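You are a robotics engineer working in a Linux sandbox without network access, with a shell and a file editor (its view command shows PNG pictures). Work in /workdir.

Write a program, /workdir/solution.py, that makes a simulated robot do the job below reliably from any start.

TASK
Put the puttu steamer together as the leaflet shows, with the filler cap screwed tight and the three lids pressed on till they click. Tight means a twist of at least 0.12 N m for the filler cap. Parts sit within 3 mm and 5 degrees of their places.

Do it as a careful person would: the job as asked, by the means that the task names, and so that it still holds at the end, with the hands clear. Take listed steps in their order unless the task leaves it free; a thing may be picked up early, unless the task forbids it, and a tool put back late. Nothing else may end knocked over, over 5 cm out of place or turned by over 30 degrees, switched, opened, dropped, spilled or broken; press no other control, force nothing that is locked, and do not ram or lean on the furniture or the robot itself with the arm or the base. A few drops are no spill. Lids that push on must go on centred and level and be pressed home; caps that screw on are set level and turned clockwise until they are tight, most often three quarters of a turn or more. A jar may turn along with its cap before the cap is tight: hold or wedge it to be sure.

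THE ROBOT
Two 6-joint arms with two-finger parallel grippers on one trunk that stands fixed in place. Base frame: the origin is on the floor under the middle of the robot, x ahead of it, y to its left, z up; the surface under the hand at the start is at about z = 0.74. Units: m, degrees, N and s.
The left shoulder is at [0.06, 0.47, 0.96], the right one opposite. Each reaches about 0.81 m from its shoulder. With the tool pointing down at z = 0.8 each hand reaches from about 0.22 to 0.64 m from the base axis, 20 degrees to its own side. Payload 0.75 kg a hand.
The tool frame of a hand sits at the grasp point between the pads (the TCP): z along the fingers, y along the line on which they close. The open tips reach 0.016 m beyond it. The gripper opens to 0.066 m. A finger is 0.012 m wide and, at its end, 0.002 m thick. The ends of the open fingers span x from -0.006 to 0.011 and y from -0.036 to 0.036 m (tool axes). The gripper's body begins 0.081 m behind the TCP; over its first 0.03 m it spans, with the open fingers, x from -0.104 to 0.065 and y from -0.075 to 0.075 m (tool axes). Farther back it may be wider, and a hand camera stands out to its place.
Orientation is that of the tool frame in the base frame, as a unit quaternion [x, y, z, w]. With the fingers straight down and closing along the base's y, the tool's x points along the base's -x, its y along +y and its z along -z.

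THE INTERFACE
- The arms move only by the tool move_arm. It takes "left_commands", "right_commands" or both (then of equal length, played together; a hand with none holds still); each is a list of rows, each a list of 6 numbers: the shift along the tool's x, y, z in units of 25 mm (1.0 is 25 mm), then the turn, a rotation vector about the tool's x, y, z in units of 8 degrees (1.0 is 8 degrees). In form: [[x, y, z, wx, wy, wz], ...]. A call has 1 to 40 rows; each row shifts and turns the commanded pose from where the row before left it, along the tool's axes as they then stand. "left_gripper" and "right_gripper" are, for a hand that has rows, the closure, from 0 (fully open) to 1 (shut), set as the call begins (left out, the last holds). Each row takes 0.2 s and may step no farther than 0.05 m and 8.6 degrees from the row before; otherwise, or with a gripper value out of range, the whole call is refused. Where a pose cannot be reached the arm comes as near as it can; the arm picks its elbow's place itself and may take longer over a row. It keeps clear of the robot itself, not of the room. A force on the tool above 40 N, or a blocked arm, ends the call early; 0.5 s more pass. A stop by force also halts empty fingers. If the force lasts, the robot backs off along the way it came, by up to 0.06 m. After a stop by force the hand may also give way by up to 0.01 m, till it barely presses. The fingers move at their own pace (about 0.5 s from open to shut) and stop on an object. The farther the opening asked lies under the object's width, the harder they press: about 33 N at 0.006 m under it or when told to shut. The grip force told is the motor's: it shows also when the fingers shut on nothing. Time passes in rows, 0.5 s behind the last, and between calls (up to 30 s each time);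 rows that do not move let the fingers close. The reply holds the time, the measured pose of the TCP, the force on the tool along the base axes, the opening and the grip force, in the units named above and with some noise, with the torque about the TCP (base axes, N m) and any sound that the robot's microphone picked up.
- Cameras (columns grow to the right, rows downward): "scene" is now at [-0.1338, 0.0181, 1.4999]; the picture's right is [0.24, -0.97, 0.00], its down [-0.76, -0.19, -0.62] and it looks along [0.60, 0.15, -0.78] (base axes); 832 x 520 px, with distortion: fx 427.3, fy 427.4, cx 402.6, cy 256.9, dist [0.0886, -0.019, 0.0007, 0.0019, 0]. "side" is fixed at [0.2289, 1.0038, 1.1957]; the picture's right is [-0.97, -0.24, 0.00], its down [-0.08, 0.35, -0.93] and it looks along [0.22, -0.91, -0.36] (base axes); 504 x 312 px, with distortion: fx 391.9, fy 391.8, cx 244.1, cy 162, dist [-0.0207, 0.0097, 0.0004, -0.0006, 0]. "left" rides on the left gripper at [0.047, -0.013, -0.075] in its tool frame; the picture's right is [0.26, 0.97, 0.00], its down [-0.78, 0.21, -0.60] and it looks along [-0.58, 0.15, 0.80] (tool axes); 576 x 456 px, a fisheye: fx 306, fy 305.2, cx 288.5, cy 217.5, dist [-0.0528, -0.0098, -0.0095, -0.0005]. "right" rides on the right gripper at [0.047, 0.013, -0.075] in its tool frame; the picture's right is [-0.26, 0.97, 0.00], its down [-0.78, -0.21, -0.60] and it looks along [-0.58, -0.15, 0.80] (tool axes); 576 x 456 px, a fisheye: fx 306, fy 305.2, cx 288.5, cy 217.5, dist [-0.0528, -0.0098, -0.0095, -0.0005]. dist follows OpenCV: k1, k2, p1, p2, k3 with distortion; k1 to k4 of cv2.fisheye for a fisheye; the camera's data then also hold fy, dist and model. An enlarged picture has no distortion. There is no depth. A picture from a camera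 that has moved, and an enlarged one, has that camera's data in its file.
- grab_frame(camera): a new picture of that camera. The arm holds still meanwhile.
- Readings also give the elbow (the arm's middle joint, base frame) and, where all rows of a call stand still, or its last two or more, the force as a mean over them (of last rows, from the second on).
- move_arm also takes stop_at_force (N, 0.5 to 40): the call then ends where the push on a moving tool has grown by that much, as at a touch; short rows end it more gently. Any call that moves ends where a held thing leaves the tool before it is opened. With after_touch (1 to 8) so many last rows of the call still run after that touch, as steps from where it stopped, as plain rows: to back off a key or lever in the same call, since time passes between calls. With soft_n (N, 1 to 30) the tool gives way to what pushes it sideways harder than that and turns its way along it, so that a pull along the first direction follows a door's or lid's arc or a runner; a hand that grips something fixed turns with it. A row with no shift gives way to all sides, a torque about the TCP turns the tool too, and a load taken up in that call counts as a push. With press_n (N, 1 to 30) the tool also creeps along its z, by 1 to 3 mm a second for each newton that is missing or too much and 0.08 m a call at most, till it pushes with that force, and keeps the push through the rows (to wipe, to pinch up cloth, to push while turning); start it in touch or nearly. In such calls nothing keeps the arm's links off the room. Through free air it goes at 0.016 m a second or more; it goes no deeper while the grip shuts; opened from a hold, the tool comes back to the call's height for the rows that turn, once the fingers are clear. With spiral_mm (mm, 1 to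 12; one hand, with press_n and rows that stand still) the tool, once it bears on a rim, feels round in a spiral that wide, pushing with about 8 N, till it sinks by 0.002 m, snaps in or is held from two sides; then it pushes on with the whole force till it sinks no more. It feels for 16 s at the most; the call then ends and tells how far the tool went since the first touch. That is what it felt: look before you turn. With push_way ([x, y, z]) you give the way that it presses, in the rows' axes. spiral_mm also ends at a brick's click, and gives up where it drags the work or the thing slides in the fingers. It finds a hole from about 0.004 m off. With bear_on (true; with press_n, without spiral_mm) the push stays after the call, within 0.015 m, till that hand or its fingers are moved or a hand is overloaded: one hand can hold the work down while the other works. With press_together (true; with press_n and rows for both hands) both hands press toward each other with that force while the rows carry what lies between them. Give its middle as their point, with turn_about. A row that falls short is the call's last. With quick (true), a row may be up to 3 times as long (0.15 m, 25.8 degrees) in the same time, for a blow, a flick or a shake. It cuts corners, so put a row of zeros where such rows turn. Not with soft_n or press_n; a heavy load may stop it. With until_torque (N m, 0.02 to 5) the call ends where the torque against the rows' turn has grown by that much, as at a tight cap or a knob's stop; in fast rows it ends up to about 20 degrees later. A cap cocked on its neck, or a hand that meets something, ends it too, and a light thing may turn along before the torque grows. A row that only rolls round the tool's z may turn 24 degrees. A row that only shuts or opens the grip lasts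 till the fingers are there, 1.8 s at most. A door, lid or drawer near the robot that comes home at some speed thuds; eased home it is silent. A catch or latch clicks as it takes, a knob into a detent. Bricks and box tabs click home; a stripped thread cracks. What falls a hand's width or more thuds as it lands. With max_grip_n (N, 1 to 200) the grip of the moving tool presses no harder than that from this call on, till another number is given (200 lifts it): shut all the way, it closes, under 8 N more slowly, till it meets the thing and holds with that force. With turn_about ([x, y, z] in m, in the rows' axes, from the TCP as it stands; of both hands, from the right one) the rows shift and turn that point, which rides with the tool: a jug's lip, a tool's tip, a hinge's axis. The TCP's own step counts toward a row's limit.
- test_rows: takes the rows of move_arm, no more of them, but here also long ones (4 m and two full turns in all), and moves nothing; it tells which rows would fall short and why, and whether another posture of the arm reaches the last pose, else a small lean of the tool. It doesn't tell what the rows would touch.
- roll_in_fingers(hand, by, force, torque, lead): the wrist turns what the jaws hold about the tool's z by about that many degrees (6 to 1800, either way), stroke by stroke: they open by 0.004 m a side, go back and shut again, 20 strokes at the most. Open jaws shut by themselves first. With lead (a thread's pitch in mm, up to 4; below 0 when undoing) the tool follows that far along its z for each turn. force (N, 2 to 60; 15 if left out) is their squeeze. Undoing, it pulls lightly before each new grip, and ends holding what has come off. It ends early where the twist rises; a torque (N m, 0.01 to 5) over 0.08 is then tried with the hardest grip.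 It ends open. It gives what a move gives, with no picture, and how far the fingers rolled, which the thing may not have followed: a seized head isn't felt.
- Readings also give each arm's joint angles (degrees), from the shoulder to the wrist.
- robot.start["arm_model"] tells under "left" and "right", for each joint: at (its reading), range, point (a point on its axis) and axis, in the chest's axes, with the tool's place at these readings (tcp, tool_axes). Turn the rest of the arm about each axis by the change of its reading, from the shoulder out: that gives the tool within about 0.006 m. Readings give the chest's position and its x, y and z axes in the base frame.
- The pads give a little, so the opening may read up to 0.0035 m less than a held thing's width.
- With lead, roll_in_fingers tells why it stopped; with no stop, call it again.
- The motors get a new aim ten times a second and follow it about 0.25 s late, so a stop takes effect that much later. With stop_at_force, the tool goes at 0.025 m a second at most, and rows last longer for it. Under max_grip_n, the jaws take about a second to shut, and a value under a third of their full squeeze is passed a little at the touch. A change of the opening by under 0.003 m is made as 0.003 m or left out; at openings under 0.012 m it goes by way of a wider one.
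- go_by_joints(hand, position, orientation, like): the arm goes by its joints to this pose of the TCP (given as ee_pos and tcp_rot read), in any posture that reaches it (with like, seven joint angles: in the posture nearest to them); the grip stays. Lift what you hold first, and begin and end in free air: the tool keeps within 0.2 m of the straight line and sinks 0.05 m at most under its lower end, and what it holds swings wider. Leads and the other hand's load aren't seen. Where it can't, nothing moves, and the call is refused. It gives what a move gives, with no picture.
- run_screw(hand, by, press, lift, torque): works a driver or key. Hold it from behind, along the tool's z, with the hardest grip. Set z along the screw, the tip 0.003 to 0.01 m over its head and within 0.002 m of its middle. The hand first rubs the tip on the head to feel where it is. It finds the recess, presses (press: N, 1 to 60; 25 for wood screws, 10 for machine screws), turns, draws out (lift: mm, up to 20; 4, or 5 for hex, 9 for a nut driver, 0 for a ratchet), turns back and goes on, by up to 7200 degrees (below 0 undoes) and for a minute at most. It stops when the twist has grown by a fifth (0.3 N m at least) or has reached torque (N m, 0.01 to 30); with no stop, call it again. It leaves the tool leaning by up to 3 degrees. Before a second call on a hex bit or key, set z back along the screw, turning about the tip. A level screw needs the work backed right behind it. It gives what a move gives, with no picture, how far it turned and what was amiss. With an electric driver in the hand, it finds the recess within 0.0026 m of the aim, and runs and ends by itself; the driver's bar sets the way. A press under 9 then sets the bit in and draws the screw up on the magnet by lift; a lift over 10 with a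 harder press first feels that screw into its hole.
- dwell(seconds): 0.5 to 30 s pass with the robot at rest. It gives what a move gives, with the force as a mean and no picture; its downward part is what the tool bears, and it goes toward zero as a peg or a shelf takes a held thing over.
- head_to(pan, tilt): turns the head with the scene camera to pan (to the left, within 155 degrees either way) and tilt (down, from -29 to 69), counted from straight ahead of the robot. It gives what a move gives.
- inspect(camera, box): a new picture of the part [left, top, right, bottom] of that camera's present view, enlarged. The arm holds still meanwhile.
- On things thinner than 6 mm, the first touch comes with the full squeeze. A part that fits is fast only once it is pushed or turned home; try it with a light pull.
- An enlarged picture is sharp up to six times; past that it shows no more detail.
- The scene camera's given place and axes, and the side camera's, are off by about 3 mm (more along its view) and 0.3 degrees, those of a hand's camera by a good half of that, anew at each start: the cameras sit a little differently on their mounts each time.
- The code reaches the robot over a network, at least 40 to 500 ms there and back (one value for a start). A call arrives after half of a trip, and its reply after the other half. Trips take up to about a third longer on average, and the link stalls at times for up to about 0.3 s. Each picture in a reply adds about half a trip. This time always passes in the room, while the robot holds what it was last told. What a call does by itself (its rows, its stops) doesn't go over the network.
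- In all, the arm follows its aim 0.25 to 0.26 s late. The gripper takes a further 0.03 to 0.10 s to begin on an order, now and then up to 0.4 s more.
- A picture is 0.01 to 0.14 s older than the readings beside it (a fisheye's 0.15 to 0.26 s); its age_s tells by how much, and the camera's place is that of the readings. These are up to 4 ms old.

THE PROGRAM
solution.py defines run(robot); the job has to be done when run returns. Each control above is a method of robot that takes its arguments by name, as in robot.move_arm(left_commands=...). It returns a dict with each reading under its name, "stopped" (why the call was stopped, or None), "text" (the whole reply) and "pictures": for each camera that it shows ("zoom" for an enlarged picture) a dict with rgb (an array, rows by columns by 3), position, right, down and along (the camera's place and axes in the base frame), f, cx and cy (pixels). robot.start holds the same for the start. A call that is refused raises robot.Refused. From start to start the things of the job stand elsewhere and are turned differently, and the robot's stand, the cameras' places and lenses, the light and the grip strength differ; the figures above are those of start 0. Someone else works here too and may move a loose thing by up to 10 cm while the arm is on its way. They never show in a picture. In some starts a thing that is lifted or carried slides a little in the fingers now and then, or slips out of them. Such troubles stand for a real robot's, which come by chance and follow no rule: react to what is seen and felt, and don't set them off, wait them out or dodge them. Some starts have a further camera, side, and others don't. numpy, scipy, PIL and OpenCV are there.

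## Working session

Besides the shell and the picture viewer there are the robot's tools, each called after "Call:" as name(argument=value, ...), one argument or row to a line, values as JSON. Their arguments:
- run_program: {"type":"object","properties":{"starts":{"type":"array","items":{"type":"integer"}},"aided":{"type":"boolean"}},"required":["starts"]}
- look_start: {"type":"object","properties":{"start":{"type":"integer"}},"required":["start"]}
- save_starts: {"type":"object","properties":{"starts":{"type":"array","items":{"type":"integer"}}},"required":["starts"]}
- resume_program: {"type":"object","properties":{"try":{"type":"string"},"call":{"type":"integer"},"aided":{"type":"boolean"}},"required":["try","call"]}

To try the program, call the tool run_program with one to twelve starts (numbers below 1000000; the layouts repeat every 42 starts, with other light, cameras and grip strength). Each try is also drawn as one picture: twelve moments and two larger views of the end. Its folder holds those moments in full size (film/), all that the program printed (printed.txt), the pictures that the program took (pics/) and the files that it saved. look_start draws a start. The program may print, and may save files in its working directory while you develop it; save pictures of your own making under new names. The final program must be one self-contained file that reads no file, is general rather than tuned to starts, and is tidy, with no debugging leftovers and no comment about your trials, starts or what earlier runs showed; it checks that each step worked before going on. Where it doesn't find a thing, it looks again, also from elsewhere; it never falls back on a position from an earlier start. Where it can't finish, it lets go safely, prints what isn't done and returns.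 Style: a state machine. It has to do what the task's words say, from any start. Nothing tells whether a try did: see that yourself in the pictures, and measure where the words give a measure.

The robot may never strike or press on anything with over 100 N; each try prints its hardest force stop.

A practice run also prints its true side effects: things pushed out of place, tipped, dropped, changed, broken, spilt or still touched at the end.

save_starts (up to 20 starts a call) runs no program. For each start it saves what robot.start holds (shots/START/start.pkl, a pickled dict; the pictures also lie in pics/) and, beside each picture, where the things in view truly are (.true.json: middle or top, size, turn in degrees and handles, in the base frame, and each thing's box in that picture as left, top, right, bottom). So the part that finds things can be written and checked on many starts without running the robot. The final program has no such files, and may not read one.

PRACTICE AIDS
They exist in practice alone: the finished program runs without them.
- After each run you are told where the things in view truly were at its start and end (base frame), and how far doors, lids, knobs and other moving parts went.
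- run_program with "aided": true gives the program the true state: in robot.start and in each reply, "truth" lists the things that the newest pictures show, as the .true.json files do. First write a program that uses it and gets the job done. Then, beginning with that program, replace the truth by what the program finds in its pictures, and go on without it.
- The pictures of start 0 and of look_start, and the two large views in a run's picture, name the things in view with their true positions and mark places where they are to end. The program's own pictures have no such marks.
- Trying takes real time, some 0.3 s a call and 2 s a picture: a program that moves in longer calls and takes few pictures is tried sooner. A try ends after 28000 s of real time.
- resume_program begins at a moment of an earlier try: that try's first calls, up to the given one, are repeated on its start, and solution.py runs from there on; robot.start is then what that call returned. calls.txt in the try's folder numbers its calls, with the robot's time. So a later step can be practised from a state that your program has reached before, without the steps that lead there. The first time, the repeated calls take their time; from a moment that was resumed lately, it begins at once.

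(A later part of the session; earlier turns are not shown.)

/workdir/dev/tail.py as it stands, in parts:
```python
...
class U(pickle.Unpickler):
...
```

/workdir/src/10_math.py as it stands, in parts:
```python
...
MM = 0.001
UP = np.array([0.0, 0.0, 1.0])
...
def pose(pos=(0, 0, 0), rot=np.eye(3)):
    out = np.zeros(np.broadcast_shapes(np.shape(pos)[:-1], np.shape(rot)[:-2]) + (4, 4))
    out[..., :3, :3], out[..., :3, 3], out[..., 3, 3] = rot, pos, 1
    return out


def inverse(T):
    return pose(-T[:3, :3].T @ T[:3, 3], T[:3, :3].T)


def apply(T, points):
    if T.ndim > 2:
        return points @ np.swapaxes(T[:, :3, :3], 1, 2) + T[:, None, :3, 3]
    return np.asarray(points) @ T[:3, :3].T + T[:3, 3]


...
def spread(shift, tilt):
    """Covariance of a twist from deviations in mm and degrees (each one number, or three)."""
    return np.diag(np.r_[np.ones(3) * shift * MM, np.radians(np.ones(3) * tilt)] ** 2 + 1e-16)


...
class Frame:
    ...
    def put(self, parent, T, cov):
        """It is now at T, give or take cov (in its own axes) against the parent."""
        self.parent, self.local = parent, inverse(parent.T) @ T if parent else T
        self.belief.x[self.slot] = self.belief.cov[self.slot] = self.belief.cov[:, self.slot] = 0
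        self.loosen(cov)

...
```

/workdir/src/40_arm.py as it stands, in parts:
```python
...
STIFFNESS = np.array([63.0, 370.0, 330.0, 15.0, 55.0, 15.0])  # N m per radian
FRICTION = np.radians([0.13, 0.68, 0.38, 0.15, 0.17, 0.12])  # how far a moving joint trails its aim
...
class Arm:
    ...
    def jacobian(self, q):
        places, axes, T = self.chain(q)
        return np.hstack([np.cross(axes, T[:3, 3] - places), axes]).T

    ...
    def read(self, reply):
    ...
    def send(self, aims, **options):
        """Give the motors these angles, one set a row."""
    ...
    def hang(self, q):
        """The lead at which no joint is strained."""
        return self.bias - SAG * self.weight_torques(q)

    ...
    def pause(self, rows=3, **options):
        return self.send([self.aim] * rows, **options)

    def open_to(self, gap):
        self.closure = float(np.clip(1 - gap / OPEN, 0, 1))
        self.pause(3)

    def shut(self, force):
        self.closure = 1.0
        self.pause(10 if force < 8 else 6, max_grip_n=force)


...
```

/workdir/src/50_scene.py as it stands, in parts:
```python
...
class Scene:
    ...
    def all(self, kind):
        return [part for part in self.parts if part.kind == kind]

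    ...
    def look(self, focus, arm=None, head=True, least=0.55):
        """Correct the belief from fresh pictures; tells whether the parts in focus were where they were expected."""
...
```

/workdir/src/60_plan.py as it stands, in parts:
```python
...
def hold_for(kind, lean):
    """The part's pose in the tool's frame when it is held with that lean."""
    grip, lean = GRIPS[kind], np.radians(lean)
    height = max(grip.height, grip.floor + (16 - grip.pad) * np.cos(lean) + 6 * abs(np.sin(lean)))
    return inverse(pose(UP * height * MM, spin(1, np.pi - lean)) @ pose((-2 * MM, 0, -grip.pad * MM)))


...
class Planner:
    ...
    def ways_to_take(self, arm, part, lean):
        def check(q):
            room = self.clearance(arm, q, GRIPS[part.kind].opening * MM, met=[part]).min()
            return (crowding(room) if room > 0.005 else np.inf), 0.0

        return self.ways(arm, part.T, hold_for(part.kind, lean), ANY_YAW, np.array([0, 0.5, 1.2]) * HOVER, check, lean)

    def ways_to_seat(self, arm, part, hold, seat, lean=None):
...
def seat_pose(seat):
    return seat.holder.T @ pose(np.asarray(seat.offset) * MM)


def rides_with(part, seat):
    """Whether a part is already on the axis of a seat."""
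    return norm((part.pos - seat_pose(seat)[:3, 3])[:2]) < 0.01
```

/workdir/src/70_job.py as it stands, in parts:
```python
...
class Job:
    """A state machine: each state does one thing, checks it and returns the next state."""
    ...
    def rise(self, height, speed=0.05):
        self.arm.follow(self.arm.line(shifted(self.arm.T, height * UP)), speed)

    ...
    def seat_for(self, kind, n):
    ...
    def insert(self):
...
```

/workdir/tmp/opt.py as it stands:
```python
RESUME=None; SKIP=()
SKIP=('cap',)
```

```bash
cd /workdir && cat src/50_scene.py src/60_plan.py
```

```text
# ---------------------------------------------------------------- finding the parts and keeping track of them

WORK_AREA = (0.18, 0.74), (-0.45, 0.69)
BOARD_HEIGHT = 0.75
STANDING = spread((2.5, 2.5, 0.4), 0.15)


class Scene:
    """The arms, the cameras and the parts that have been found."""

    def __init__(self, robot):
        self.robot, self.belief = robot, Belief()
        self.left, self.right = self.arms = [Arm(robot, self.belief, name) for name in ("left", "right")]
        self.head, self.board = Frame(self.belief), Frame(self.belief)
        self.board.put(None, pose(UP * BOARD_HEIGHT), spread((0, 0, 5), 0))
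        self.parts = []
        self.missing = [Part(self.belief, kind) for kind, count in COUNT.items() for _ in range(count)]
        self.overview = None

    def all(self, kind):
        return [part for part in self.parts if part.kind == kind]

    # -- pictures

    def aim_head(self):
        way = np.r_[np.mean(WORK_AREA, 1), BOARD_HEIGHT] - self.robot.start["pictures"]["scene"]["position"]
        self.robot.head_to(pan=float(np.degrees(np.arctan2(way[1], way[0]))),
                           tilt=float(np.degrees(np.arctan2(-way[2], norm(way[:2])))))
        self.robot.dwell(seconds=0.5)
        pic = self.robot.grab_frame(camera="scene")["pictures"]["scene"]
        self.head.put(None, camera_pose(pic), spread(3, 0.3))
        self.overview = View(pic, self.head)

    def zoom(self, points):
        """An enlarged picture from the head that takes in these points, without what the arms hide."""
        uv, size = self.overview.project(points), self.overview.size
        half = np.minimum(max((np.ptp(uv, axis=0) / size).max(), 1 / 6), 1) * size / 2
        middle = np.clip((uv.min(0) + uv.max(0)) / 2, half, size - half)
        box = np.r_[middle - half, middle + half].round().astype(int).tolist()
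        view = View(self.robot.inspect(camera="scene", box=box)["pictures"]["zoom"], self.head)
        for arm in self.arms:
            places = arm.chain(arm.q + arm.play(arm.q))[0]
            for piece in finger_pieces(arm.gap) + [box_points(box) for box in BODY]:
                view.cover(apply(arm.T, piece.reshape(-1, 3)), 3)
            for link in (places[1:3], places[2:4]):
                view.cover(padded(link, 0.045), 3)
        return view

    def zoom_on(self, parts, margin=0.015):
        return self.zoom(padded(np.vstack([part.skin for part in parts]), margin))

    def hand_view(self, arm):
        view = View(self.robot.grab_frame(camera=arm.name)["pictures"][arm.name], arm.camera)
        for piece in finger_pieces(arm.gap):
            view.cover(apply(arm.T, piece.reshape(-1, 3)), 4)
        return view

    # -- the search

    def stand(self, part, pos, cov=STANDING, yaw=0.0):
        part.put(self.board, pose(np.r_[pos[:2], self.board.pos[2]], spin(2, yaw)), cov)

    def spots(self, view, part, area):
        """The places in an area where the view has most edges like those of the part standing there."""
        cell, grid = 0.05, np.linspace(-0.025, 0.025, 21)
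        twists = np.zeros((6, grid.size ** 2))
        twists[:2] = np.reshape(np.meshgrid(grid, grid), (2, -1))
        found = []
        for x, y in itertools.product(*(np.arange(low + cell / 2, high + cell / 2, cell) for low, high in area)):
            self.stand(part, (x, y))
            points, ways, weights = part.outline(self.head.pos, 14 if part.kind in ("pot", "plate") else 6)
            keep = ~part.hides(points, self.head.pos)
            if part.kind == "plate":
                keep &= abs(norm((points - part.pos)[:, :2]) - 0.05) > 0.03
            trace = Trace(view, part, points[keep], ways[keep], weights[keep])
            scores = trace.scores(twists, 2) / trace.weights.sum()
            found.append((scores.max(), np.array([x, y]) + twists[:2, scores.argmax()]))
        return sorted(found, key=lambda spot: -spot[0])

    def fit_standing(self, view, part, place):
        """Fit a part that stands near this place; the pose and the share of its edges that were found."""
        results = []
        for yaw in np.radians(np.arange(0, 120, 15) if part.kind == "plate" else [0]):
            self.stand(part, place, spread((2.5, 2.5, 3), (0.15, 0.15, 6 * (part.kind == "plate"))), yaw)
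            fit = Fit([view], [part], self.near(part)).search(3, 300).refine((2.0, 1.3, 1.0))
            results.append((fit.match()[0] * (fit.match()[1] > 25), part.T))
            fit.undo()
        return max(results, key=lambda result: result[0])

    def near(self, part):
        return [other for other in self.parts if other is not part and norm(other.middle - part.middle) < 0.3]

    def overlaps(self, part):
        core = (part.skin + part.middle) / 2
        return any(other.distance(part.skin).min() < -0.004 or norm(other.middle - core).min() < 0.6 * RADIUS[other.kind] * MM
                   for other in self.near(part))

    def confirm(self, part, T, least):
        """Take a close look at a part that may stand at T, and count it as found if it does."""
        part.put(self.board, T, spread((3, 3, 5), (0.3, 0.3, 2 * (part.kind == "plate"))))
        if self.overlaps(part):
            return False
        view = self.zoom_on([part])
        fit = Fit([view], [part], self.near(part)).search().refine()
        found, sunk = part.T, abs(part.pos[2] - self.board.pos[2]) > 0.006 and self.parts
        fit.undo()
        note("confirm", part.kind, found[:3, 3], fit.match())
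        if fit.match()[0] < least:
            return False
        if not sunk:
            ray = found[:3, 3] - self.head.pos
            level = found[:3, 3] + ray * (self.board.pos[2] - found[2, 3]) / ray[2]
            self.stand(part, level, spread((2.5, 2.5, 0.4), (0.15, 0.15, 1.0 * (part.kind == "plate"))), np.arctan2(found[1, 0], found[0, 0]))
        else:
            part.put(self.board, found, spread(4, 0.3))
        Fit([view], [part], self.near(part)).search().refine().accept()
        self.missing.remove(part)
        self.parts.append(part)
        return True

    def find(self, area=WORK_AREA, least=0.8):
        """Search an area for the missing parts, standing upright."""
        cuts = [np.linspace(low, high, 1 + int(np.ceil((high - low) / most))) for (low, high), most in zip(area, (0.3, 0.4))]
        tiles = [(across, along) for across in zip(cuts[0], cuts[0][1:]) for along in zip(cuts[1], cuts[1][1:])]
        views = [self.zoom(padded(np.array(list(itertools.product(*tile, (0.75, 0.87)))), 0.06)) for tile in tiles]
        for kind in COUNT:
            wanted = [part for part in self.missing if part.kind == kind]
            if not wanted:
                continue
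            spots = sorted((spot + (view,) for view, tile in zip(views, tiles) for spot in self.spots(view, wanted[0], tile)),
                           key=lambda spot: -spot[0])
            places, fits = [], []
            for score, place, view in spots:
                self.stand(wanted[0], place)
                if score > 0.45 and len(places) < len(wanted) + 4 and all(norm(place - other) > 0.012 for other in places) \
                        and not self.overlaps(wanted[0]):
                    places.append(place)
                    fits.append(self.fit_standing(view, wanted[0], place))
                    if sum(match > 0.9 for match, _ in fits) == len(wanted):
                        break
            for match, T in sorted(fits, key=lambda fit: -fit[0]):
                if wanted and match > least and self.confirm(wanted[0], T, least - 0.1):
                    wanted.pop(0)

    # -- keeping track

    def look(self, focus, arm=None, head=True, least=0.55):
        """Correct the belief from fresh pictures; tells whether the parts in focus were where they were expected."""
        for part in self.parts:
            part.loosen(spread(0.04, 0.01))
        views = ([self.hand_view(arm)] if arm else []) + ([self.zoom_on(focus)] if head and focus else [])
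        for draws in (2000, 8000):
            fit = Fit(views, self.parts).search(8, draws).refine()
            shown = [fit.match(part) for part in focus]
            good = fit.match()[0] > 0.6 and all(match > least and count > 15 for match, count in shown)
            note("look", fit, focus, good)
            if good:
                fit.accept()
                return True
            fit.undo()
        return False


# ---------------------------------------------------------------- planning grips and ways

# How each part is held: that point along the finger lies at that height on the part, with the tips no lower than
# floor (mm); the opening before and the force; the leans of the tool to choose from, best first (degrees; below 0
# the camera is on the upper side, from where it sees down through the part).
Grip = namedtuple("Grip", "pad height floor width opening force leans")
GRIPS = {
    "plate": Grip(4, 27, 13, 18, 34, 40, (0, 10, -10, 20, -20)),
    "cap": Grip(8, 9.5, 2, 25.8, 42, 25, (0, 10, 20)),
    "ring": Grip(12, 5.5, 1.5, 56, 66, 3, (0, -10, 10, -20, 20, 30)),
    "tube": Grip(0, 135, 100, 50, 66, 25, (-30, -38, -22, -46, 20, 30, 40, 50)),
    "sleeve": Grip(2, 37, 15, 59.6, 66, 15, (-30, -22, -38, -46, 20, 30, 40, 50)),
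    "sieve": Grip(5, 118, 100, 10.8, 32, 25, (-30, -38, -46, -54, 30, 40, 50, 60)),
    "lid": Grip(8, 21, 11.5, 15.8, 34, 40, (-20, -30, 10, 20, 30, -40, 40, 50)),
}
HOVER = 0.03
Seat = namedtuple("Seat", "holder offset stroke spare yaws")
Way = namedtuple("Way", "cost lean yaw q short")
ANY_YAW = np.radians(np.arange(0, 360, 10))


def hold_for(kind, lean):
    """The part's pose in the tool's frame when it is held with that lean."""
    grip, lean = GRIPS[kind], np.radians(lean)
    height = max(grip.height, grip.floor + (16 - grip.pad) * np.cos(lean) + 6 * abs(np.sin(lean)))
    return inverse(pose(UP * height * MM, spin(1, np.pi - lean)) @ pose((-2 * MM, 0, -grip.pad * MM)))


def strain(q):
    """A cost for postures near a limit or a singularity; infinite for those that won't do."""
    degrees = np.degrees(q)
    cost = (np.maximum(40 - degrees[..., 2], 0) / 15) ** 2 + (np.maximum(30 - degrees[..., 4], 0) / 12) ** 2 \
        + (degrees[..., 3] / 40) ** 2 + abs(degrees[..., 5]) / 2000 + (np.maximum(abs(degrees[..., 5]) - 160, 0) / 12) ** 2
    return np.where(within_range(q, 5) & (degrees[..., 2] > 15) & (degrees[..., 4] > 10), cost, np.inf)


class Planner:
    def __init__(self, scene):
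        self.scene = scene

    def distance(self, points, parts, most=0.03):
        """For each set of points, how near it comes to the parts."""
        least = np.full(len(points), most)
        low, high = points.min((0, 1)), points.max((0, 1))
        for part in parts:
            middle, reach = part.middle, part.extent + most
            if norm(middle - np.clip(middle, low, high)) < reach:
                close = ((points - middle) ** 2).sum(-1) < reach ** 2
                if close.any():
                    np.minimum.at(least, np.nonzero(close)[0], part.distance(points[close]))
        return least

    def clearance(self, arm, q, gap, held=None, hold=None, met=()):
        """How near the arm and what it holds come to anything at each posture. What is to be met may come nearer."""
        tools = arm.tool(q)
        places = arm.chain(q + arm.play(q))[0]
        forearm = places[:, 3, None] + np.linspace(0, 1, 12)[:, None] * (places[:, 2] - places[:, 3])[:, None]
        hand = apply(tools, np.vstack([finger_points(gap), BODY_POINTS]))
        others = [part for part in self.scene.parts if part is not held and part not in met]
        ground = min([self.scene.board.pos[2]] + [part.skin[:, 2].min() for part in met if part is not self.scene.board])
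        gaps = [self.distance(hand, others), self.distance(forearm, others, 0.07) - 0.04,
                hand[..., 2].min(1) - ground + 0.008 * bool(met),
                self.distance(hand, [part for part in met if part is not self.scene.board]) + 0.005]
        if held:
            load = apply(tools @ hold, SKIN[held.kind])
            gaps += [self.distance(load, others) + 0.003 * bool(met), load[..., 2].min(1) - ground + bool(met)]
        return np.min(gaps, 0)

    def ways(self, arm, target, hold, yaws, heights, check, lean=None, tries=7):
        """The best few ways to have a part, held so, at the target and at the heights above it."""
        tools = target @ pose(rot=spin(2, yaws)) @ inverse(hold)
        q = arm.solve(shifted(tools[:, None], heights[:, None] * UP))
        costs = strain(q).max(1) + np.where(abs(np.diff(q, axis=1)).max((1, 2)) < 1, 0, np.inf)
        found = []
        for k in np.argsort(costs)[:3 * tries]:
            if np.isfinite(costs[k]) and (len(found) < tries):
                cost, short = check(q[k])
                if np.isfinite(cost):
                    found.append(Way(costs[k] + cost, lean, yaws[k], q[k], short))
        return sorted(found, key=lambda way: way.cost)

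    def ways_to_take(self, arm, part, lean):
        def check(q):
            room = self.clearance(arm, q, GRIPS[part.kind].opening * MM, met=[part]).min()
            return (crowding(room) if room > 0.005 else np.inf), 0.0

        return self.ways(arm, part.T, hold_for(part.kind, lean), ANY_YAW, np.array([0, 0.5, 1.2]) * HOVER, check, lean)

    def ways_to_seat(self, arm, part, hold, seat, lean=None):
        heights = np.r_[np.arange(0, seat.stroke, 0.006 if seat.spare else 0.012), seat.stroke + np.array([0, 0.6]) * HOVER]
        met = [seat.holder] + [other for other in self.scene.parts if rides_with(other, seat) and other is not part]

        def check(q):
            room = self.clearance(arm, q, min(OPEN, (GRIPS[part.kind].width + 6) * MM), part, hold, met)
            stop = np.nonzero(room < 0.0055)[0].max(initial=-1) + 1
            if stop == len(heights) or heights[stop] > seat.spare:
                return np.inf, 0.0
            return crowding(room[stop:].mean()) + heights[stop] / 0.012, heights[stop]

        return self.ways(arm, seat_pose(seat), hold, seat.yaws, heights, check, lean)

    def transfer(self, arm, part, seat):
        """The best pair of ways to take the part and to seat it, with their cost; None if there is none."""
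        best = None
        for rank, lean in enumerate(GRIPS[part.kind].leans):
            if best and best[0] < 0.5 * rank + 1:
                break
            takes = self.ways_to_take(arm, part, lean)
            seats = takes and self.ways_to_seat(arm, part, hold_for(part.kind, lean), seat._replace(yaws=ANY_YAW), lean)
            for take, put in itertools.product(takes, seats):
                askew = abs(wrapped(put.yaw - take.yaw - seat.yaws)).min()
                cost = 0.5 * rank + take.cost + put.cost + ((take.q[0, 5] - put.q[0, 5]) / 2) ** 2 + (askew / 0.15) ** 2
                if not best or cost < best[0]:
                    best = cost, take, put
        return best

    def route(self, arm, goal):
        """Postures that lead from the present one to the goal, well clear of everything."""
        hold = arm.load and inverse(arm.T) @ arm.load.T
        rooms, legs = {}, {}

        def detours(q):
            T = arm.tool(q)
            inward = -heading(q[0])
            found = [arm.solve(shifted(T, up * UP + back * inward))
                     for up, back in ((0.03, 0), (0.07, 0), (0.12, 0), (0.17, 0), (0.02, 0.08), (0.07, 0.04), (0.12, 0.06), (0.17, 0.1), (0.24, 0.15))]
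            return [q] + [other for other in found if np.isfinite(strain(other)) and abs(other - q).max() < 1.6]

        def length(a, b):
            return norm((b - a) * (0.55, 0.55, 0.4, 0.15, 0.25, 0.1))

        def free(i, j):
            if (i, j) not in legs:
                q = np.linspace(nodes[i], nodes[j], 2 + int(length(nodes[i], nodes[j]) / 0.015))
                tools = arm.tool(q)
                room = self.clearance(arm, q, arm.gap, arm.load, hold)
                allowed = np.min([ends[k] - 0.003 + 0.08 * norm(tools[:, :3, 3] - tips[k]) for k in (0, 1)] + [0 * room + 0.018], 0)
                upright = not arm.load or ((tools @ hold)[:, 2, 2] > min(0.8, arm.load.axis[2] - 0.05)).all()
                legs[i, j] = i == j or upright and (room >= allowed).all()
            return legs[i, j]

        outs, ins = detours(arm.q), detours(goal)
        nodes, last = outs + ins, len(outs)
        ends = self.clearance(arm, np.array([arm.q, goal]), arm.gap, arm.load, hold)
        tips = arm.tool(np.array([arm.q, goal]))[:, :3, 3]
        routes = [(0, i, j, last) for i in range(last) for j in range(last, len(nodes))]
        for route in sorted(routes, key=lambda route: sum(length(nodes[i], nodes[j]) for i, j in zip(route, route[1:]))):
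            if free(*route[:2]) and free(*route[2:]) and free(*route[1:3]):
                return [nodes[j] for i, j in zip(route, route[1:]) if i != j]
        raise Trouble(f"no free way for the {arm.name} arm")


def crowding(room):
    return (max(0.016 - room, 0) / 0.008) ** 2


def seat_pose(seat):
    return seat.holder.T @ pose(np.asarray(seat.offset) * MM)


def rides_with(part, seat):
    """Whether a part is already on the axis of a seat."""
    return norm((part.pos - seat_pose(seat)[:3, 3])[:2]) < 0.01
```

```bash
cd /workdir && cat src/70_job.py; cat dev/tail.py dev/b.sh dev/build.py dev/dbg.py dev/mont.py
```

```text
# ---------------------------------------------------------------- the job

LEAFLET = [("plate", 0), ("cap", 0)] + [(kind, n) for kind in ("ring", "tube", "sleeve", "sieve", "lid") for n in range(3)]

# Where each kind sits: on what, how high on it, how high above that it first meets something, and from how high
# above it the hand may let it slide the rest of the way (mm).
SEATS = {
    "plate": ("pot", 78, 7, 0),
    "cap": ("plate", 36.5, 8, 0),
    "ring": ("plate", 10, 20.4, 0),
    "tube": ("plate", 17, 13.4, 0),
    "sleeve": ("tube", 45, 105, 60),
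    "sieve": ("tube", 13.4, 136.6, 45),
    "lid": ("tube", 143, 7, 0),
}


def tool_pose(arm, way, reach, height, lean=0.0, roll=0.0):
    """A tool pose by direction, distance from the shoulder, height, lean and roll, as for the left arm (degrees)."""
    way, lean, roll = np.radians([way * arm.side, lean, roll * arm.side])
    return pose(np.r_[arm.shoulder[:2], height] + reach * heading(way), spin(2, way) @ spin(1, np.pi - lean) @ spin(2, roll))


class Job:
    """A state machine: each state does one thing, checks it and returns the next state."""

    def __init__(self, robot):
        self.robot, self.scene = robot, Scene(robot)
        self.planner = Planner(self.scene)
        self.todo, self.fitted = list(LEAFLET), {}
        self.arm = self.part = self.seat = self.way = self.spots = self.nozzles = None
        self.troubles = 0

    def run(self, state=None):
        state = state or self.survey
        while state:
            note("state", self, state)
            try:
                state = state()
            except (Trouble, self.robot.Refused) as trouble:
                print(f"{state.__name__}: {trouble}")
                state = None

    # -- moves

    def travel(self, arm, goal):
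        if not arm.sure:
            arm.take_over()
        arm.parked = False
        route = self.planner.route(arm, goal)
        for q in route:
            arm.follow([q], 0.14 if arm.load else 0.18)

    def park(self, arm):
        if not arm.parked:
            self.travel(arm, arm.solve(tool_pose(arm, 25, 0.27, 1.07, 0, 60)))
            arm.parked = True

    def rise(self, height, speed=0.05):
        self.arm.follow(self.arm.line(shifted(self.arm.T, height * UP)), speed)

    @property
    def hold(self):
        return inverse(self.arm.T) @ self.part.T

    def tool_over_seat(self, height):
        """The tool's pose with the held part that high above its seat."""
        return shifted(seat_pose(self.seat) @ pose(rot=spin(2, self.way.yaw)), height * UP) @ inverse(self.hold)

    def height_over_seat(self):
        return apply(inverse(seat_pose(self.seat)), self.part.pos)[2]

    def seat_for(self, kind, n):
        holder, height, stroke, spare = SEATS[kind]
        holder = self.scene.all("pot")[0] if holder == "pot" else self.fitted[holder, n * (holder == "tube")]
        offset, yaws = height * UP, ANY_YAW
        inward = inverse(holder.T)[:3] @ np.r_[self.scene.left.shoulder, 1]
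        if kind == "plate":
            yaws = np.arctan2(inward[1], inward[0]) + np.radians(np.add.outer([0, 120, 240], [-8, 0, 8]).ravel())
        elif kind in ("ring", "tube"):
            self.nozzles = self.nozzles or sorted(NOZZLES, key=lambda nozzle: nozzle @ inward)
            offset = offset + self.nozzles[n]
        return Seat(holder, offset, stroke * MM, spare * MM, yaws)

    # -- states

    def survey(self):
        """Put the arms aside, find the parts, and learn from them where the hands truly are."""
        scene = self.scene
        for arm in scene.arms:
            self.park(arm)
        scene.aim_head()
        scene.find()
        if not scene.all("pot"):
            raise Trouble("the pot is not to be seen")
        standing = np.array([part.pos[:2] for part in scene.parts if abs(part.pos[2] - scene.board.pos[2]) < 0.003])
        self.spots = cv2.convexHull(standing.astype(np.float32))
        for arm, way in ((scene.right, -42), (scene.left, -25)):
            for turned, reach, height, lean, roll in ((0, 0.42, 1.02, 0, 0), (-12, 0.52, 1.0, 28, 150), (8, 0.4, 0.98, 0, 80)):
                self.travel(arm, arm.solve(tool_pose(arm, way + turned, reach, height, lean, roll)))
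                arm.pause(2)
                scene.look([], arm)
            self.park(arm)
        return self.choose

    def choose(self):
        """Take up the leaflet's next step: pick a part for it, and have it handed on if it is out of reach."""
        if not self.todo:
            return self.finish
        scene, (kind, n) = self.scene, self.todo[0]
        seat = self.seat_for(kind, n)
        loose = sorted((part for part in scene.all(kind) if part not in self.fitted.values()),
                       key=lambda part: norm(part.pos - scene.left.shoulder))
        if not loose:
            raise Trouble(f"no {kind} is to be seen")
        plans = []
        for part in loose:
            plan = self.planner.transfer(scene.left, part, seat)
            if plan:
                plans.append((plan[0], scene.left, part, seat, plan[1]))
                if plan[1].cost < 1:
                    break
        if min([plan[0] for plan in plans], default=np.inf) > 3:
            for part in loose:
                relay = self.relay(part, seat)
                if relay:
                    plans.append(relay)
                    break
        if not plans:
            raise Trouble(f"no way to bring a {kind} to its place")
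        note("plans", [(round(p[0], 1), p[1].name, p[2].pos, p[4].lean) for p in plans])
        _, self.arm, self.part, self.seat, self.way = min(plans, key=lambda plan: plan[0])
        return self.approach

    def relay(self, part, seat):
        """A plan for the right arm to stand a part where the left arm can take it well."""
        scene, planner = self.scene, self.planner
        if norm((part.pos - scene.right.shoulder)[:2]) > norm((part.pos - scene.left.shoulder)[:2]) + 0.06:
            return None
        grid = np.array([(x, y, scene.board.pos[2]) for x, y in itertools.product(*(np.arange(*ends, 0.015) for ends in WORK_AREA))
                         if cv2.pointPolygonTest(self.spots, (x, y), True) > 0.012])
        room = np.min([norm((grid - other.pos)[:, :2]) - RADIUS[other.kind] * MM for other in scene.parts if other is not part], 0)
        room -= RADIUS[part.kind] * MM
        costs = np.maximum(norm(grid - scene.left.shoulder) - 0.56, 0) + np.maximum(norm(grid - scene.right.shoulder) - 0.6, 0) \
            + 2 * np.maximum(0.05 - room, 0) + np.where(room > 0.012, 0, np.inf)
        was, tried, best = part.local, [], None
        for k in np.argsort(costs):
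            if len(tried) >= (3 if best else 10) or not np.isfinite(costs[k]):
                break
            if all(norm(grid[k] - other) > 0.025 for other in tried):
                tried.append(grid[k])
                spot = Seat(scene.board, apply(inverse(scene.board.T), grid[k]) / MM, 0.003, 0, ANY_YAW)
                first = planner.transfer(scene.right, part, spot)
                part.local = pose(spot.offset * MM)
                second = first and planner.transfer(scene.left, part, seat)
                part.local = was
                if second and (not best or second[0] + 0.3 * first[0] + 2 < best[0]):
                    best = second[0] + 0.3 * first[0] + 2, scene.right, part, spot, first[1]
        return best

    def approach(self):
        """Bring the open hand over the part and see exactly where that is."""
        arm, part = self.arm, self.part
        for other in self.scene.arms:
            if other is not arm:
                self.park(other)
        arm.open_to(GRIPS[part.kind].opening * MM)
        self.travel(arm, self.way.q[-1])
        arm.pause(2)
        part.loosen(spread((1, 1, 0.1), 0.05))
        if not self.scene.look([part], arm, head=False):
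            raise Trouble(f"the {part.kind} is not where it was")
        return self.grasp

    def grasp(self):
        arm, part, grip = self.arm, self.part, GRIPS[self.part.kind]
        tool = part.T @ pose(rot=spin(2, self.way.yaw)) @ inverse(hold_for(part.kind, self.way.lean))
        arm.follow(arm.line(shifted(tool, 0.8 * HOVER * UP)), 0.04)
        arm.follow(arm.line(shifted(tool, 0.001 * UP)), 0.03)
        arm.settle(np.zeros(3), tool[:3, 3], 0.0008)
        arm.shut(grip.force)
        note("grasp", part.kind, arm.gap, twist_between(tool, arm.T))
        if not -5 < arm.gap / MM - grip.width < 2:
            raise Trouble(f"the fingers closed to {arm.gap / MM:.0f} mm on the {part.kind}")
        across = arm.T[:3, 1]
        part.put(arm, shifted(part.T, across * (across @ (arm.pos - part.at(grip.height)))), spread(1.0, 1.0))
        arm.load = part
        self.rise(HOVER, 0.04)
        return self.carry

    def carry(self):
        arm = self.arm
        ways = self.planner.ways_to_seat(arm, self.part, self.hold, self.seat)
        if not ways:
            raise Trouble(f"no way to seat the {self.part.kind}")
        self.way = min(ways, key=lambda way: way.cost + ((way.q[0, 5] - arm.q[5]) / 2) ** 2)
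        note("way", self.way.cost, np.degrees(self.way.q[0]), self.way.short)
        self.travel(arm, self.way.q[-1])
        return self.align

    def align(self):
        """See how the part lies in the hand and against its seat, and bring it just over that."""
        arm, part, seat = self.arm, self.part, self.seat
        part.loosen(spread(1.5, 1.5))
        arm.pause(2)
        if not self.scene.look([part], arm):
            raise Trouble(f"the {part.kind} is not seen in the hand")
        for again in range(2):
            touch = arm.solve(self.tool_over_seat(seat.stroke))
            poised = arm.tool(touch - 0.004 * self.shoulder_step())
            arm.follow(arm.line(poised), 0.03)
            if not again:
                arm.pause(2)
                before = apply(inverse(seat_pose(seat)), part.pos)
                self.scene.look([part], arm)
                note("second look", before / MM, apply(inverse(seat_pose(seat)), part.pos) / MM)
        foot = self.hold[:3, 3]
        miss = arm.settle(foot, apply(poised, foot), 0.0004)
        note("settled", miss / MM)
        return self.insert

    def shoulder_step(self):
        """The change of the angles that lowers the held part by a unit with the shoulder alone."""
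        return np.eye(6)[1] / norm((self.part.pos - self.arm.shoulder)[:2])

    def lower_to(self, height, speed=0.02):
        self.arm.follow(self.arm.line(self.tool_over_seat(height)), speed, free=False)
        note("lower", height / MM, apply(inverse(seat_pose(self.seat)), self.part.pos) / MM, self.arm.force)
        return self.height_over_seat() - height

    def insert(self):
        arm, seat = self.arm, self.seat
        start = arm.q
        for depth in (0.009, 0.012):
            if self.height_over_seat() > seat.stroke - 0.003:
                arm.follow([start + depth * self.shoulder_step()], 0.012, free=False)
                note("enter", seat.stroke / MM, apply(inverse(seat_pose(self.seat)), self.part.pos) / MM, arm.force)
        if self.part.kind in ("cap", "lid") and seat.holder is not self.scene.board:
            return getattr(self, "screw" if self.part.kind == "cap" else "press")
        if self.height_over_seat() > seat.stroke - 0.002:
            raise Trouble(f"the {self.part.kind} doesn't go in")
        end = self.way.short or -0.003
        while self.height_over_seat() > end + 0.025:
            if self.lower_to(self.height_over_seat() - 0.02, 0.03) > 0.007:
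                raise Trouble(f"the {self.part.kind} sticks")
        self.lower_to(end)
        return self.release

    def release(self):
        arm, part, seat = self.arm, self.part, self.seat
        arm.send([arm.q + arm.hang(arm.q)] * 2)
        arm.open_to(min(OPEN, (GRIPS[part.kind].width + 10) * MM))
        target = seat_pose(seat)
        lying = pose(target[:3, 3], swing(part.axis, target[:3, 2]) @ part.T[:3, :3])
        back = seat.stroke + 0.6 * HOVER - self.height_over_seat()
        part.put(seat.holder, lying, spread((1.5, 1.5, 1.5), 1.2))
        arm.load = None
        if seat.holder is not self.scene.board:
            self.fitted[self.todo[0]] = part
        self.rise(max(back, HOVER), 0.04)
        return self.check

    def check(self):
        arm, part, seat = self.arm, self.part, self.seat
        arm.pause(2)
        if not self.scene.look([part], arm):
            raise Trouble(f"the {part.kind} is not seen in its place")
        off, tilt = apply(inverse(seat_pose(seat)), part.pos) / MM, angle_between(part.axis, seat.holder.axis)
        note("CHECK", part.kind, off, tilt)
        if seat.holder is not self.scene.board:
            self.todo.pop(0)
        return self.choose

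    def screw(self):
        return None

    def press(self):
        return None

    def finish(self):
        for arm in self.scene.arms:
            self.park(arm)


def run(robot):
    Job(robot).run()
import pickle, time, os
np.set_printoptions(precision=2, suppress=True, linewidth=200)
class Proxy:
    def __init__(s, robot, n=0): s.r, s.n, s.start, s.Refused, s.t = robot, n, robot.start, robot.Refused, 0
    def __getattr__(s, name):
        if name.startswith('__'): raise AttributeError(name)
        def f(**k):
            s.n += 1; r = getattr(s.r, name)(**k); s.t = r.get('t', s.t); s.last = r
            if r.get('truth'): s.truth = r['truth']
            for line in r['text'].splitlines():
                if 'sound' in line.lower() or 'hear' in line.lower() or (r.get('stopped') and line.startswith('stopped')): note('HEARD', line)
            return r
        return f
class P(pickle.Pickler):
    def persistent_id(s, o): return 'robot' if isinstance(o, Proxy) else ('c', o.__name__) if isinstance(o, type) and globals().get(o.__name__) is o and o.__module__ == Job.__module__ else None
class U(pickle.Unpickler):
    def persistent_load(s, i): return ROBOT if i == 'robot' else globals()[i[1]]
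def overlay(view, fit):
    im = view.rgb[..., ::-1].copy(); im[view.free == 0] = im[view.free == 0] * 0.7 + np.array([40, 0, 0])
    for trace, hit in fit.hits:
        if trace.view is view:
            for (u, v), h in zip(np.round(trace.uv).astype(int), hit): im[v, u] = (0, 255, 0) if h else (0, 0, 255)
    return im
def note(tag, *a):
    log = open('log.txt', 'a'); head = f'{ROBOT.n:4d} {ROBOT.t:6.1f}'
    if tag == 'state':
        job, st = a; a = (st.__name__, job.todo[:1], job.arm and job.arm.name, f'cpu {time.process_time():.0f} wall {time.time() - T0:.0f}')
        os.makedirs('st', exist_ok=True); ov = job.scene.overview
        if ov is not None: ov.rgb = ov.image = ov.smooth = ov.free = None
        with open(f'st/{ROBOT.n}.pkl', 'wb') as f: P(f).dump((job, st.__name__))
    if tag == 'look':
        fit, focus, good = a; os.makedirs('ov', exist_ok=True); out = []
        for k, v in enumerate(fit.views):
            cv2.imwrite(f'ov/{ROBOT.n:04d}_{k}.jpg', overlay(v, fit), [cv2.IMWRITE_JPEG_QUALITY, 93])
            out.append('%.2f/%d' % fit.match(None, v) + ''.join(' %s %.2f/%d' % ((p.kind,) + fit.match(p, v)) for p in focus))
        a = (good, ' | '.join(out), 'u %.1f' % norm(fit.u), 'low:' + ','.join('%s %.2f/%d' % ((p.kind,) + fit.match(p)) for p in fit.parts if fit.match(p)[0] < .6 and fit.match(p)[1] > 25))
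    if tag == 'grasp': a = a[:2] + (a[2] * np.repeat([1000, 57.3], 3),)
    if tag == 'confirm': a = (a[0], a[1] * 1000, '%.2f/%d' % a[2])
    print(head, tag, *[round(x, 4) if isinstance(x, float) else x for x in a], file=log)
def run(robot):
    global ROBOT, T0
    T0 = time.time(); ROBOT = Proxy(robot)
    if RESUME:
        ROBOT.n = RESUME[1]; job, name = U(open(f'/workdir/runs/{RESUME[0]}/st/{RESUME[1]}.pkl', 'rb')).load()
        for k, v in vars(Job.__new__(Job)).items(): pass
        job.run(getattr(job, RESUME[2] if len(RESUME) > 2 else name))
    else:
        job = Job(ROBOT)
        if SKIP: job.todo = [s for s in job.todo if s[0] not in SKIP]
        job.run()
    print('todo', job.todo[:1], len(job.todo), 'wall', round(time.time() - T0))
#!/bin/bash
# usage: b.sh 'RESUME=...' ['SKIP=...'] [extra files]
cd /workdir; printf 'RESUME=None; SKIP=()\n%s\n' "$1" > tmp/opt.py; shift; python3 dev/build.py dev/tail.py "$@" tmp/opt.py
import sys,glob
src=''.join(open(f).read() for f in sorted(glob.glob('/workdir/src/*.py'))).rstrip()+'\n'
for f in sys.argv[1:]: src+='\n\n'+open(f).read()
open('/workdir/solution.py','w').write(src)
compile(src,'s','exec'); print(len(src.splitlines()),'lines')
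import sys,pickle,glob,os
sys.path.insert(0,'/workdir/dev')
from mont import mont
for f in sorted(glob.glob('/workdir/src/*.py')): exec(compile(open(f).read(),f,'exec'))
np.set_printoptions(precision=3,suppress=True,linewidth=200)
def overlay(view,parts,others=(),scale=1,mask=True):
    im=view.rgb[...,::-1].copy()
    if mask: im[view.free==0]=im[view.free==0]//2+np.array([60,0,0],np.uint8)
    if scale!=1: im=cv2.resize(im,None,fx=scale,fy=scale,interpolation=cv2.INTER_CUBIC)
    if parts:
        uv=Fit([view],parts,[Freedom(np.eye(4),np.eye(6),[])],others).samples(view,5)[0]
        for u,v in np.round((uv+.5)*scale-.5).astype(int): im[v:v+1+(scale>1),u:u+1+(scale>1)]=(0,255,0)
    return im
import sys, cv2, numpy as np
def mont(files, cols, out, scale=1.0, labels=None):
    ims=[cv2.imread(f) if isinstance(f,str) else f for f in files]
    h=max(i.shape[0] for i in ims); w=max(i.shape[1] for i in ims)
    rows=(len(ims)+cols-1)//cols
    M=np.zeros((rows*h,cols*w,3),np.uint8)
    for k,i in enumerate(ims):
        r,c=divmod(k,cols); M[r*h:r*h+i.shape[0],c*w:c*w+i.shape[1]]=i
        if labels: cv2.putText(M,str(labels[k]),(c*w+5,r*h+22),0,0.7,(0,255,255),2)
    if scale!=1: M=cv2.resize(M,None,fx=scale,fy=scale,interpolation=cv2.INTER_AREA if scale<1 else cv2.INTER_CUBIC)
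    cv2.imwrite(out,M)
if __name__=='__main__':
    fs=sys.argv[4:]
    mont(fs,int(sys.argv[2]),sys.argv[1],float(sys.argv[3]),[f.split('/')[-1][:-4] for f in fs])
```

```bash
cd /workdir && cat runs/010_start1/log.txt; ls runs/010_start1/st runs/010_start1/ov; tail -5 runs/010_start1/calls.txt
```

```text
   0    0.0 state survey [('plate', 0)] None cpu 0 wall 0
  14   12.7 confirm pot [490.84 175.28 750.87] 0.99/240
  15   12.7 confirm plate [497.9  390.67 750.24] 0.94/663
  16   12.7 confirm cap [303.15 163.02 750.17] 0.93/84
  17   12.7 confirm ring [344.23 376.28 749.02] 0.99/213
  18   12.7 confirm ring [315.25 288.25 748.8 ] 0.99/224
  19   12.7 confirm ring [324.55 479.83 748.39] 0.98/204
  20   12.7 confirm tube [ 578.43 -230.2   749.5 ] 0.97/251
  21   12.7 confirm tube [599.18 -64.64 750.4 ] 0.98/251
  22   12.7 confirm tube [610.87  20.41 750.76] 0.98/250
  23   12.7 confirm sleeve [468.34 -58.46 751.4 ] 0.97/276
  24   12.7 confirm sleeve [ 413.89 -211.51  751.91] 0.99/280
  25   12.7 confirm sleeve [ 700.46 -271.6   745.93] 0.96/72
  26   12.7 confirm sieve [383.08 561.35 751.01] 0.98/152
  27   12.7 confirm sieve [453.17 523.4  750.93] 0.96/152
  28   12.7 confirm sieve [522.66 551.67 750.48] 1.00/146
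  29   12.7 confirm lid [352.8   15.59 748.07] 0.96/195
  30   12.7 confirm lid [353.24 -79.99 747.3 ] 0.95/194
  31   12.7 confirm lid [ 319.4  -232.03  746.21] 0.93/192
  34   37.3 look True 0.96/609 u 1.8 low:
  37   45.2 look True 0.92/887 u 1.9 low:
  40   51.3 look True 0.84/999 u 2.6 low:sleeve 0.00/49
  44   60.4 look True 0.93/893 u 1.2 low:
  47   68.2 look True 0.90/851 u 1.7 low:sleeve 0.00/45
  50   74.0 look True 0.93/1164 u 1.3 low:
  51   77.9 state choose [('plate', 0)] None cpu 19 wall 142
  51   77.9 plans [(np.float64(0.7), 'left', array([0.5 , 0.39, 0.75]), 0)]
  51   77.9 state approach [('plate', 0)] left cpu 19 wall 142
  55   84.2 look True 0.96/590 plate 0.95/475 u 2.8 low:
  55   84.2 state grasp [('plate', 0)] left cpu 20 wall 151
  59   92.8 grasp plate 0.0172 [-0.59 -0.2   0.05 -0.05  0.2  -0.02]
  60   95.2 state carry [('plate', 0)] left cpu 20 wall 169
  60   95.2 way 0.0095 [-33.91  50.96  56.99  -0.63  71.85 -18.54] 0.0
  62  100.8 state align [('plate', 0)] left cpu 20 wall 178
  65  101.8 look True 0.93/421 plate 0.94/334 | 0.94/804 plate 0.93/479 u 1.8 low:
  69  106.0 look True 0.92/401 plate 0.94/333 | 0.93/791 plate 0.93/473 u 2.3 low:
  69  106.0 second look [ 1.07 -1.38 11.63] [ 1.08 -1.14 11.49]
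  76  121.6 settled 0.367
  76  121.6 state insert [('plate', 0)] left cpu 21 wall 219
  77  124.0 enter 7.0 [-1.55  1.48  3.47] [-7.6  4.9 -3.3]
  78  126.1 lower -3.0 [ 0.55  0.4  -0.7 ] [ 5.1 -4.3  2.7]
  78  126.1 state release [('plate', 0)] left cpu 21 wall 230
  81  131.2 state check [('plate', 0)] left cpu 21 wall 240
  84  132.2 look True 0.91/516 plate 0.93/464 | 0.93/774 plate 0.92/551 u 1.3 low:
  84  132.2 CHECK plate [ 0.81  0.06 -0.53] 0.083
  84  132.2 state choose [('ring', 0)] left cpu 22 wall 245
runs/010_start1/ov:
0034_0.jpg
0037_0.jpg
0040_0.jpg
0044_0.jpg
0047_0.jpg
0050_0.jpg
0055_0.jpg
0065_0.jpg
0065_1.jpg
0069_0.jpg
0069_1.jpg
0084_0.jpg
0084_1.jpg

runs/010_start1/st:
0.pkl
51.pkl
55.pkl
60.pkl
62.pkl
76.pkl
78.pkl
81.pkl
84.pkl
80 128.7 s move_arm
81 131.2 s move_arm
82 132.2 s move_arm
83 132.3 s grab_frame
84 132.4 s inspect
```

View /workdir/start0/pics/000_scene.png

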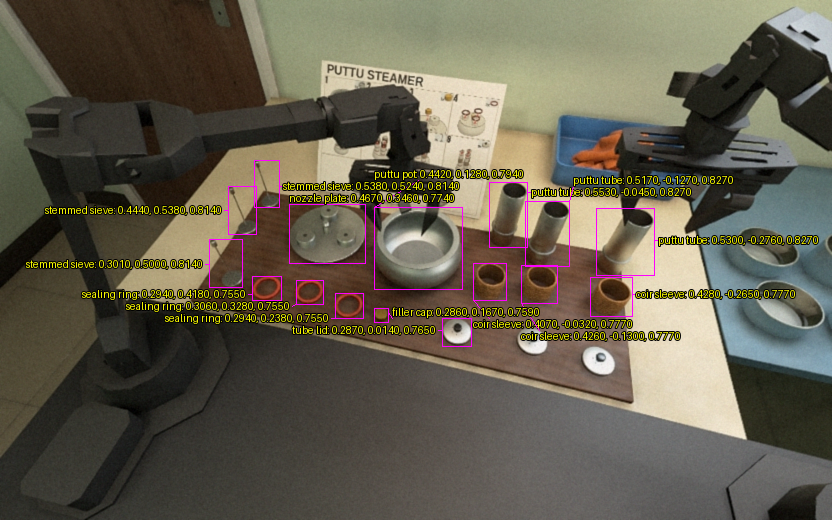

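```bash
cd /workdir && cat > dev/off.py <<'EOF'
import sys,pickle,glob,os,time
sys.path.insert(0,'/workdir/dev')
from mont import mont
for f in sorted(glob.glob('/workdir/src/*.py')): exec(compile(open(f).read(),f,'exec'))
exec(open('/workdir/dev/tail.py').read())
class Dummy:
    n=0;t=0;Refused=RuntimeError
ROBOT=Dummy(); T0=time.time()
def note(tag,*a):
    if tag not in('state',): print(tag,*a)
def load(run,n):
    return U(open(glob.glob(f'/workdir/runs/{run}*/st/{n}.pkl')[0],'rb')).load()[0]
EOF
cat > tmp/t.py <<'EOF'
exec(open('/workdir/dev/off.py').read())
job=load('010',84); sc=job.scene; pl=job.planner
seat=job.seat_for('ring',0)
for p in sc.all('ring'):
  for lean in (0,-10):
    t=pl.ways_to_take(sc.left,p,lean); s=pl.ways_to_seat(sc.left,p,hold_for('ring',lean),seat,lean)
    print(p.pos,lean,[round(w.cost,2) for w in t],[round(w.cost,2) for w in s])
EOF
python3 tmp/t.py
```

```text
[0.34 0.38 0.75] 0 [np.float64(0.66), np.float64(0.66), np.float64(0.67), np.float64(0.67), np.float64(0.67), np.float64(0.67), np.float64(0.68)] []
[0.34 0.38 0.75] -10 [np.float64(0.66), np.float64(0.67), np.float64(0.67), np.float64(0.68), np.float64(0.68), np.float64(0.7), np.float64(0.7)] []
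[0.31 0.29 0.75] 0 [np.float64(0.66), np.float64(0.66), np.float64(0.67), np.float64(0.67), np.float64(0.67), np.float64(0.67), np.float64(0.68)] []
[0.31 0.29 0.75] -10 [np.float64(0.7), np.float64(0.71), np.float64(0.73), np.float64(0.74), np.float64(0.76), np.float64(0.77), np.float64(0.98)] []
[0.32 0.48 0.75] 0 [np.float64(0.77), np.float64(0.77), np.float64(0.77), np.float64(0.77), np.float64(0.78), np.float64(0.79), np.float64(1.51)] []
[0.32 0.48 0.75] -10 [np.float64(0.67), np.float64(0.68), np.float64(0.7), np.float64(0.73), np.float64(0.77), np.float64(0.81), np.float64(0.86)] []
```

```bash
cd /workdir && python3 - <<'EOF'
import re
p='src/60_plan.py'; s=open(p).read()
s=s.replace("met = [seat.holder] + [other for other in self.scene.parts if rides_with(other, seat) and other is not part]",
 "met = [other for other in self.scene.parts if other is not part and (rides_with(other, seat) or other in (seat.holder, seat.holder.parent))]\n        met = met or [self.scene.board]")
s=s.replace("pose((-2 * MM, 0, -grip.pad * MM))","pose((-2 * MM * (kind != \"cap\"), 0, -grip.pad * MM))")
open(p,'w').write(s)
EOF
python3 tmp/t.py | cut -c1-200
cat > tmp/x_cap.py <<'EOF'
def _screw(self):
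    arm, part, seat = self.arm, self.part, self.seat
    def say(tag):
        note(tag, 'q6 %.1f'%np.degrees(arm.q[5]), 'lead', np.degrees(arm.aim-arm.q-arm.hang(arm.q)), 'pos', apply(inverse(seat_pose(seat)), part.pos)/MM, 'F', arm.force, 'T', arm.torque, arm.gap)
    say('screw0')
    arm.pause(2); self.scene.look([part], arm); say('seen')
    # press
    def lead(F):
        d = arm.jacobian(arm.q).T @ np.r_[-F*UP,0,0,0] / STIFFNESS
        return d + np.sign(d)*FRICTION*(abs(d)>0.2*FRICTION)
    for F in (3,8):
        base = arm.q + arm.hang(arm.q)
        arm.send([base+lead(F)]*5); say('press %d'%F)
    arm.pause(2); self.scene.look([part], arm); say('seen')
    for k in range(40):
        if arm.aim[5] > np.radians(150):
            arm.open_to(0.036); a = arm.aim.copy(); a[:5] = (arm.q + arm.hang(arm.q))[:5]
            part.put(seat.holder, part.T, spread(1,1)); arm.load=None
            b = a.copy(); b[5] = np.radians(-160); arm.send(np.linspace(a,b,45))
            arm.pause(2); self.scene.look([part], arm); say('back')
            arm.shut(25); part.put(arm, part.T, spread(1,1)); arm.load=part
            arm.send([arm.q + arm.hang(arm.q)+lead(8)]*5); say('again')
        a = arm.aim.copy(); b = a.copy(); b[5] += np.radians(20)
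        arm.send(np.vstack([np.linspace(a,b,4)[1:], b])); say('turn')
        if abs(arm.aim[5]-arm.q[5])*15 > 0.3 or abs(arm.torque[2])>0.3: break
    arm.pause(2); self.scene.look([part], arm); say('end')
    arm.send([arm.q + arm.hang(arm.q)] * 2); arm.open_to(0.036)
    part.put(seat.holder, part.T, spread(1,1)); arm.load=None
    self.rise(0.02); arm.pause(2); self.scene.look([part], arm); say('final')
Job.screw = _screw
_choose = Job.choose
def choose(self):
    if ('cap',0) not in self.todo and ('cap',0) not in self.fitted: self.todo.insert(0,('cap',0))
    return _choose(self)
Job.choose = choose
EOF
dev/b.sh "RESUME=('010_start1',84)" tmp/x_cap.py
```

```text
[0.34 0.38 0.75] 0 [np.float64(0.66), np.float64(0.66), np.float64(0.67), np.float64(0.67), np.float64(0.67), np.float64(0.67), np.float64(0.68)] [np.float64(0.0), np.float64(0.01), np.float64(0.01), 
[0.34 0.38 0.75] -10 [np.float64(0.66), np.float64(0.67), np.float64(0.67), np.float64(0.68), np.float64(0.68), np.float64(0.7), np.float64(0.7)] [np.float64(0.09), np.float64(0.09), np.float64(0.1), 
[0.31 0.29 0.75] 0 [np.float64(0.66), np.float64(0.66), np.float64(0.67), np.float64(0.67), np.float64(0.67), np.float64(0.67), np.float64(0.68)] [np.float64(0.0), np.float64(0.01), np.float64(0.01), 
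[0.31 0.29 0.75] -10 [np.float64(0.7), np.float64(0.71), np.float64(0.73), np.float64(0.74), np.float64(0.76), np.float64(0.77), np.float64(0.98)] [np.float64(0.09), np.float64(0.09), np.float64(0.1),
[0.32 0.48 0.75] 0 [np.float64(0.77), np.float64(0.77), np.float64(0.77), np.float64(0.77), np.float64(0.78), np.float64(0.79), np.float64(1.51)] [np.float64(0.0), np.float64(0.01), np.float64(0.01), 
[0.32 0.48 0.75] -10 [np.float64(0.67), np.float64(0.68), np.float64(0.7), np.float64(0.73), np.float64(0.77), np.float64(0.81), np.float64(0.86)] [np.float64(0.09), np.float64(0.09), np.float64(0.1),
1417 lines
```

Call:
resume_program(
  try="010_start1",
  call=84,
)

```text
start 1: the program ran to its end; ended at 311 s after 106 calls; force stops 0; side effects: none; picture: runs/011_start1/film.png
truly, at the start (base frame, m): puttu pot middle [0.492, 0.178, 0.794], turned 90.0 degrees; nozzle plate middle [0.498, 0.393, 0.774], turned 87.0 degrees; sealing ring middle [0.324, 0.481, 0.755], turned 113.0 degrees; puttu tube middle [0.611, 0.023, 0.827], turned 82.0 degrees; coir sleeve middle [0.457, 0.018, 0.777], turned 90.0 degrees; stemmed sieve middle [0.523, 0.554, 0.814], turned 96.0 degrees; sealing ring middle [0.344, 0.378, 0.755], turned 90.0 degrees; puttu tube middle [0.599, -0.062, 0.827], turned 90.0 degrees; coir sleeve middle [0.469, -0.056, 0.777], turned 87.0 degrees; stemmed sieve middle [0.454, 0.526, 0.814], turned 118.0 degrees; sealing ring middle [0.315, 0.29, 0.755], turned 8.0 degrees; puttu tube middle [0.578, -0.227, 0.827], turned -154.0 degrees; coir sleeve middle [0.415, -0.209, 0.777], turned -39.0 degrees; stemmed sieve middle [0.384, 0.564, 0.814], turned -169.0 degrees; filler cap middle [0.303, 0.165, 0.759], turned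 -95.0 degrees; tube lid middle [0.352, 0.018, 0.765], turned 90.0 degrees
truly, at the end (base frame, m): puttu pot middle [0.491, 0.179, 0.794], turned 90.0 degrees; nozzle plate middle [0.489, 0.179, 0.852], turned 55.0 degrees; sealing ring middle [0.324, 0.481, 0.755], turned 113.0 degrees; puttu tube middle [0.611, 0.023, 0.827], turned 82.0 degrees; coir sleeve middle [0.457, 0.018, 0.777], turned 90.0 degrees; stemmed sieve middle [0.523, 0.554, 0.814], turned 96.0 degrees; sealing ring middle [0.344, 0.378, 0.755], turned 90.0 degrees; puttu tube middle [0.599, -0.062, 0.827], turned 91.0 degrees; coir sleeve middle [0.469, -0.056, 0.777], turned 87.0 degrees; stemmed sieve middle [0.454, 0.526, 0.814], turned 118.0 degrees; sealing ring middle [0.315, 0.29, 0.755], turned 8.0 degrees; puttu tube middle [0.578, -0.227, 0.827], turned -154.0 degrees; coir sleeve middle [0.415, -0.209, 0.777], turned -39.0 degrees; stemmed sieve middle [0.384, 0.564, 0.814], turned -169.0 degrees; filler cap middle [0.489, 0.179, 0.874], turned -156.0 degrees; tube lid middle [0.352, 0.018, 0.765], turned 90.0 degrees
todo [('cap', 0)] 16 wall 405
```

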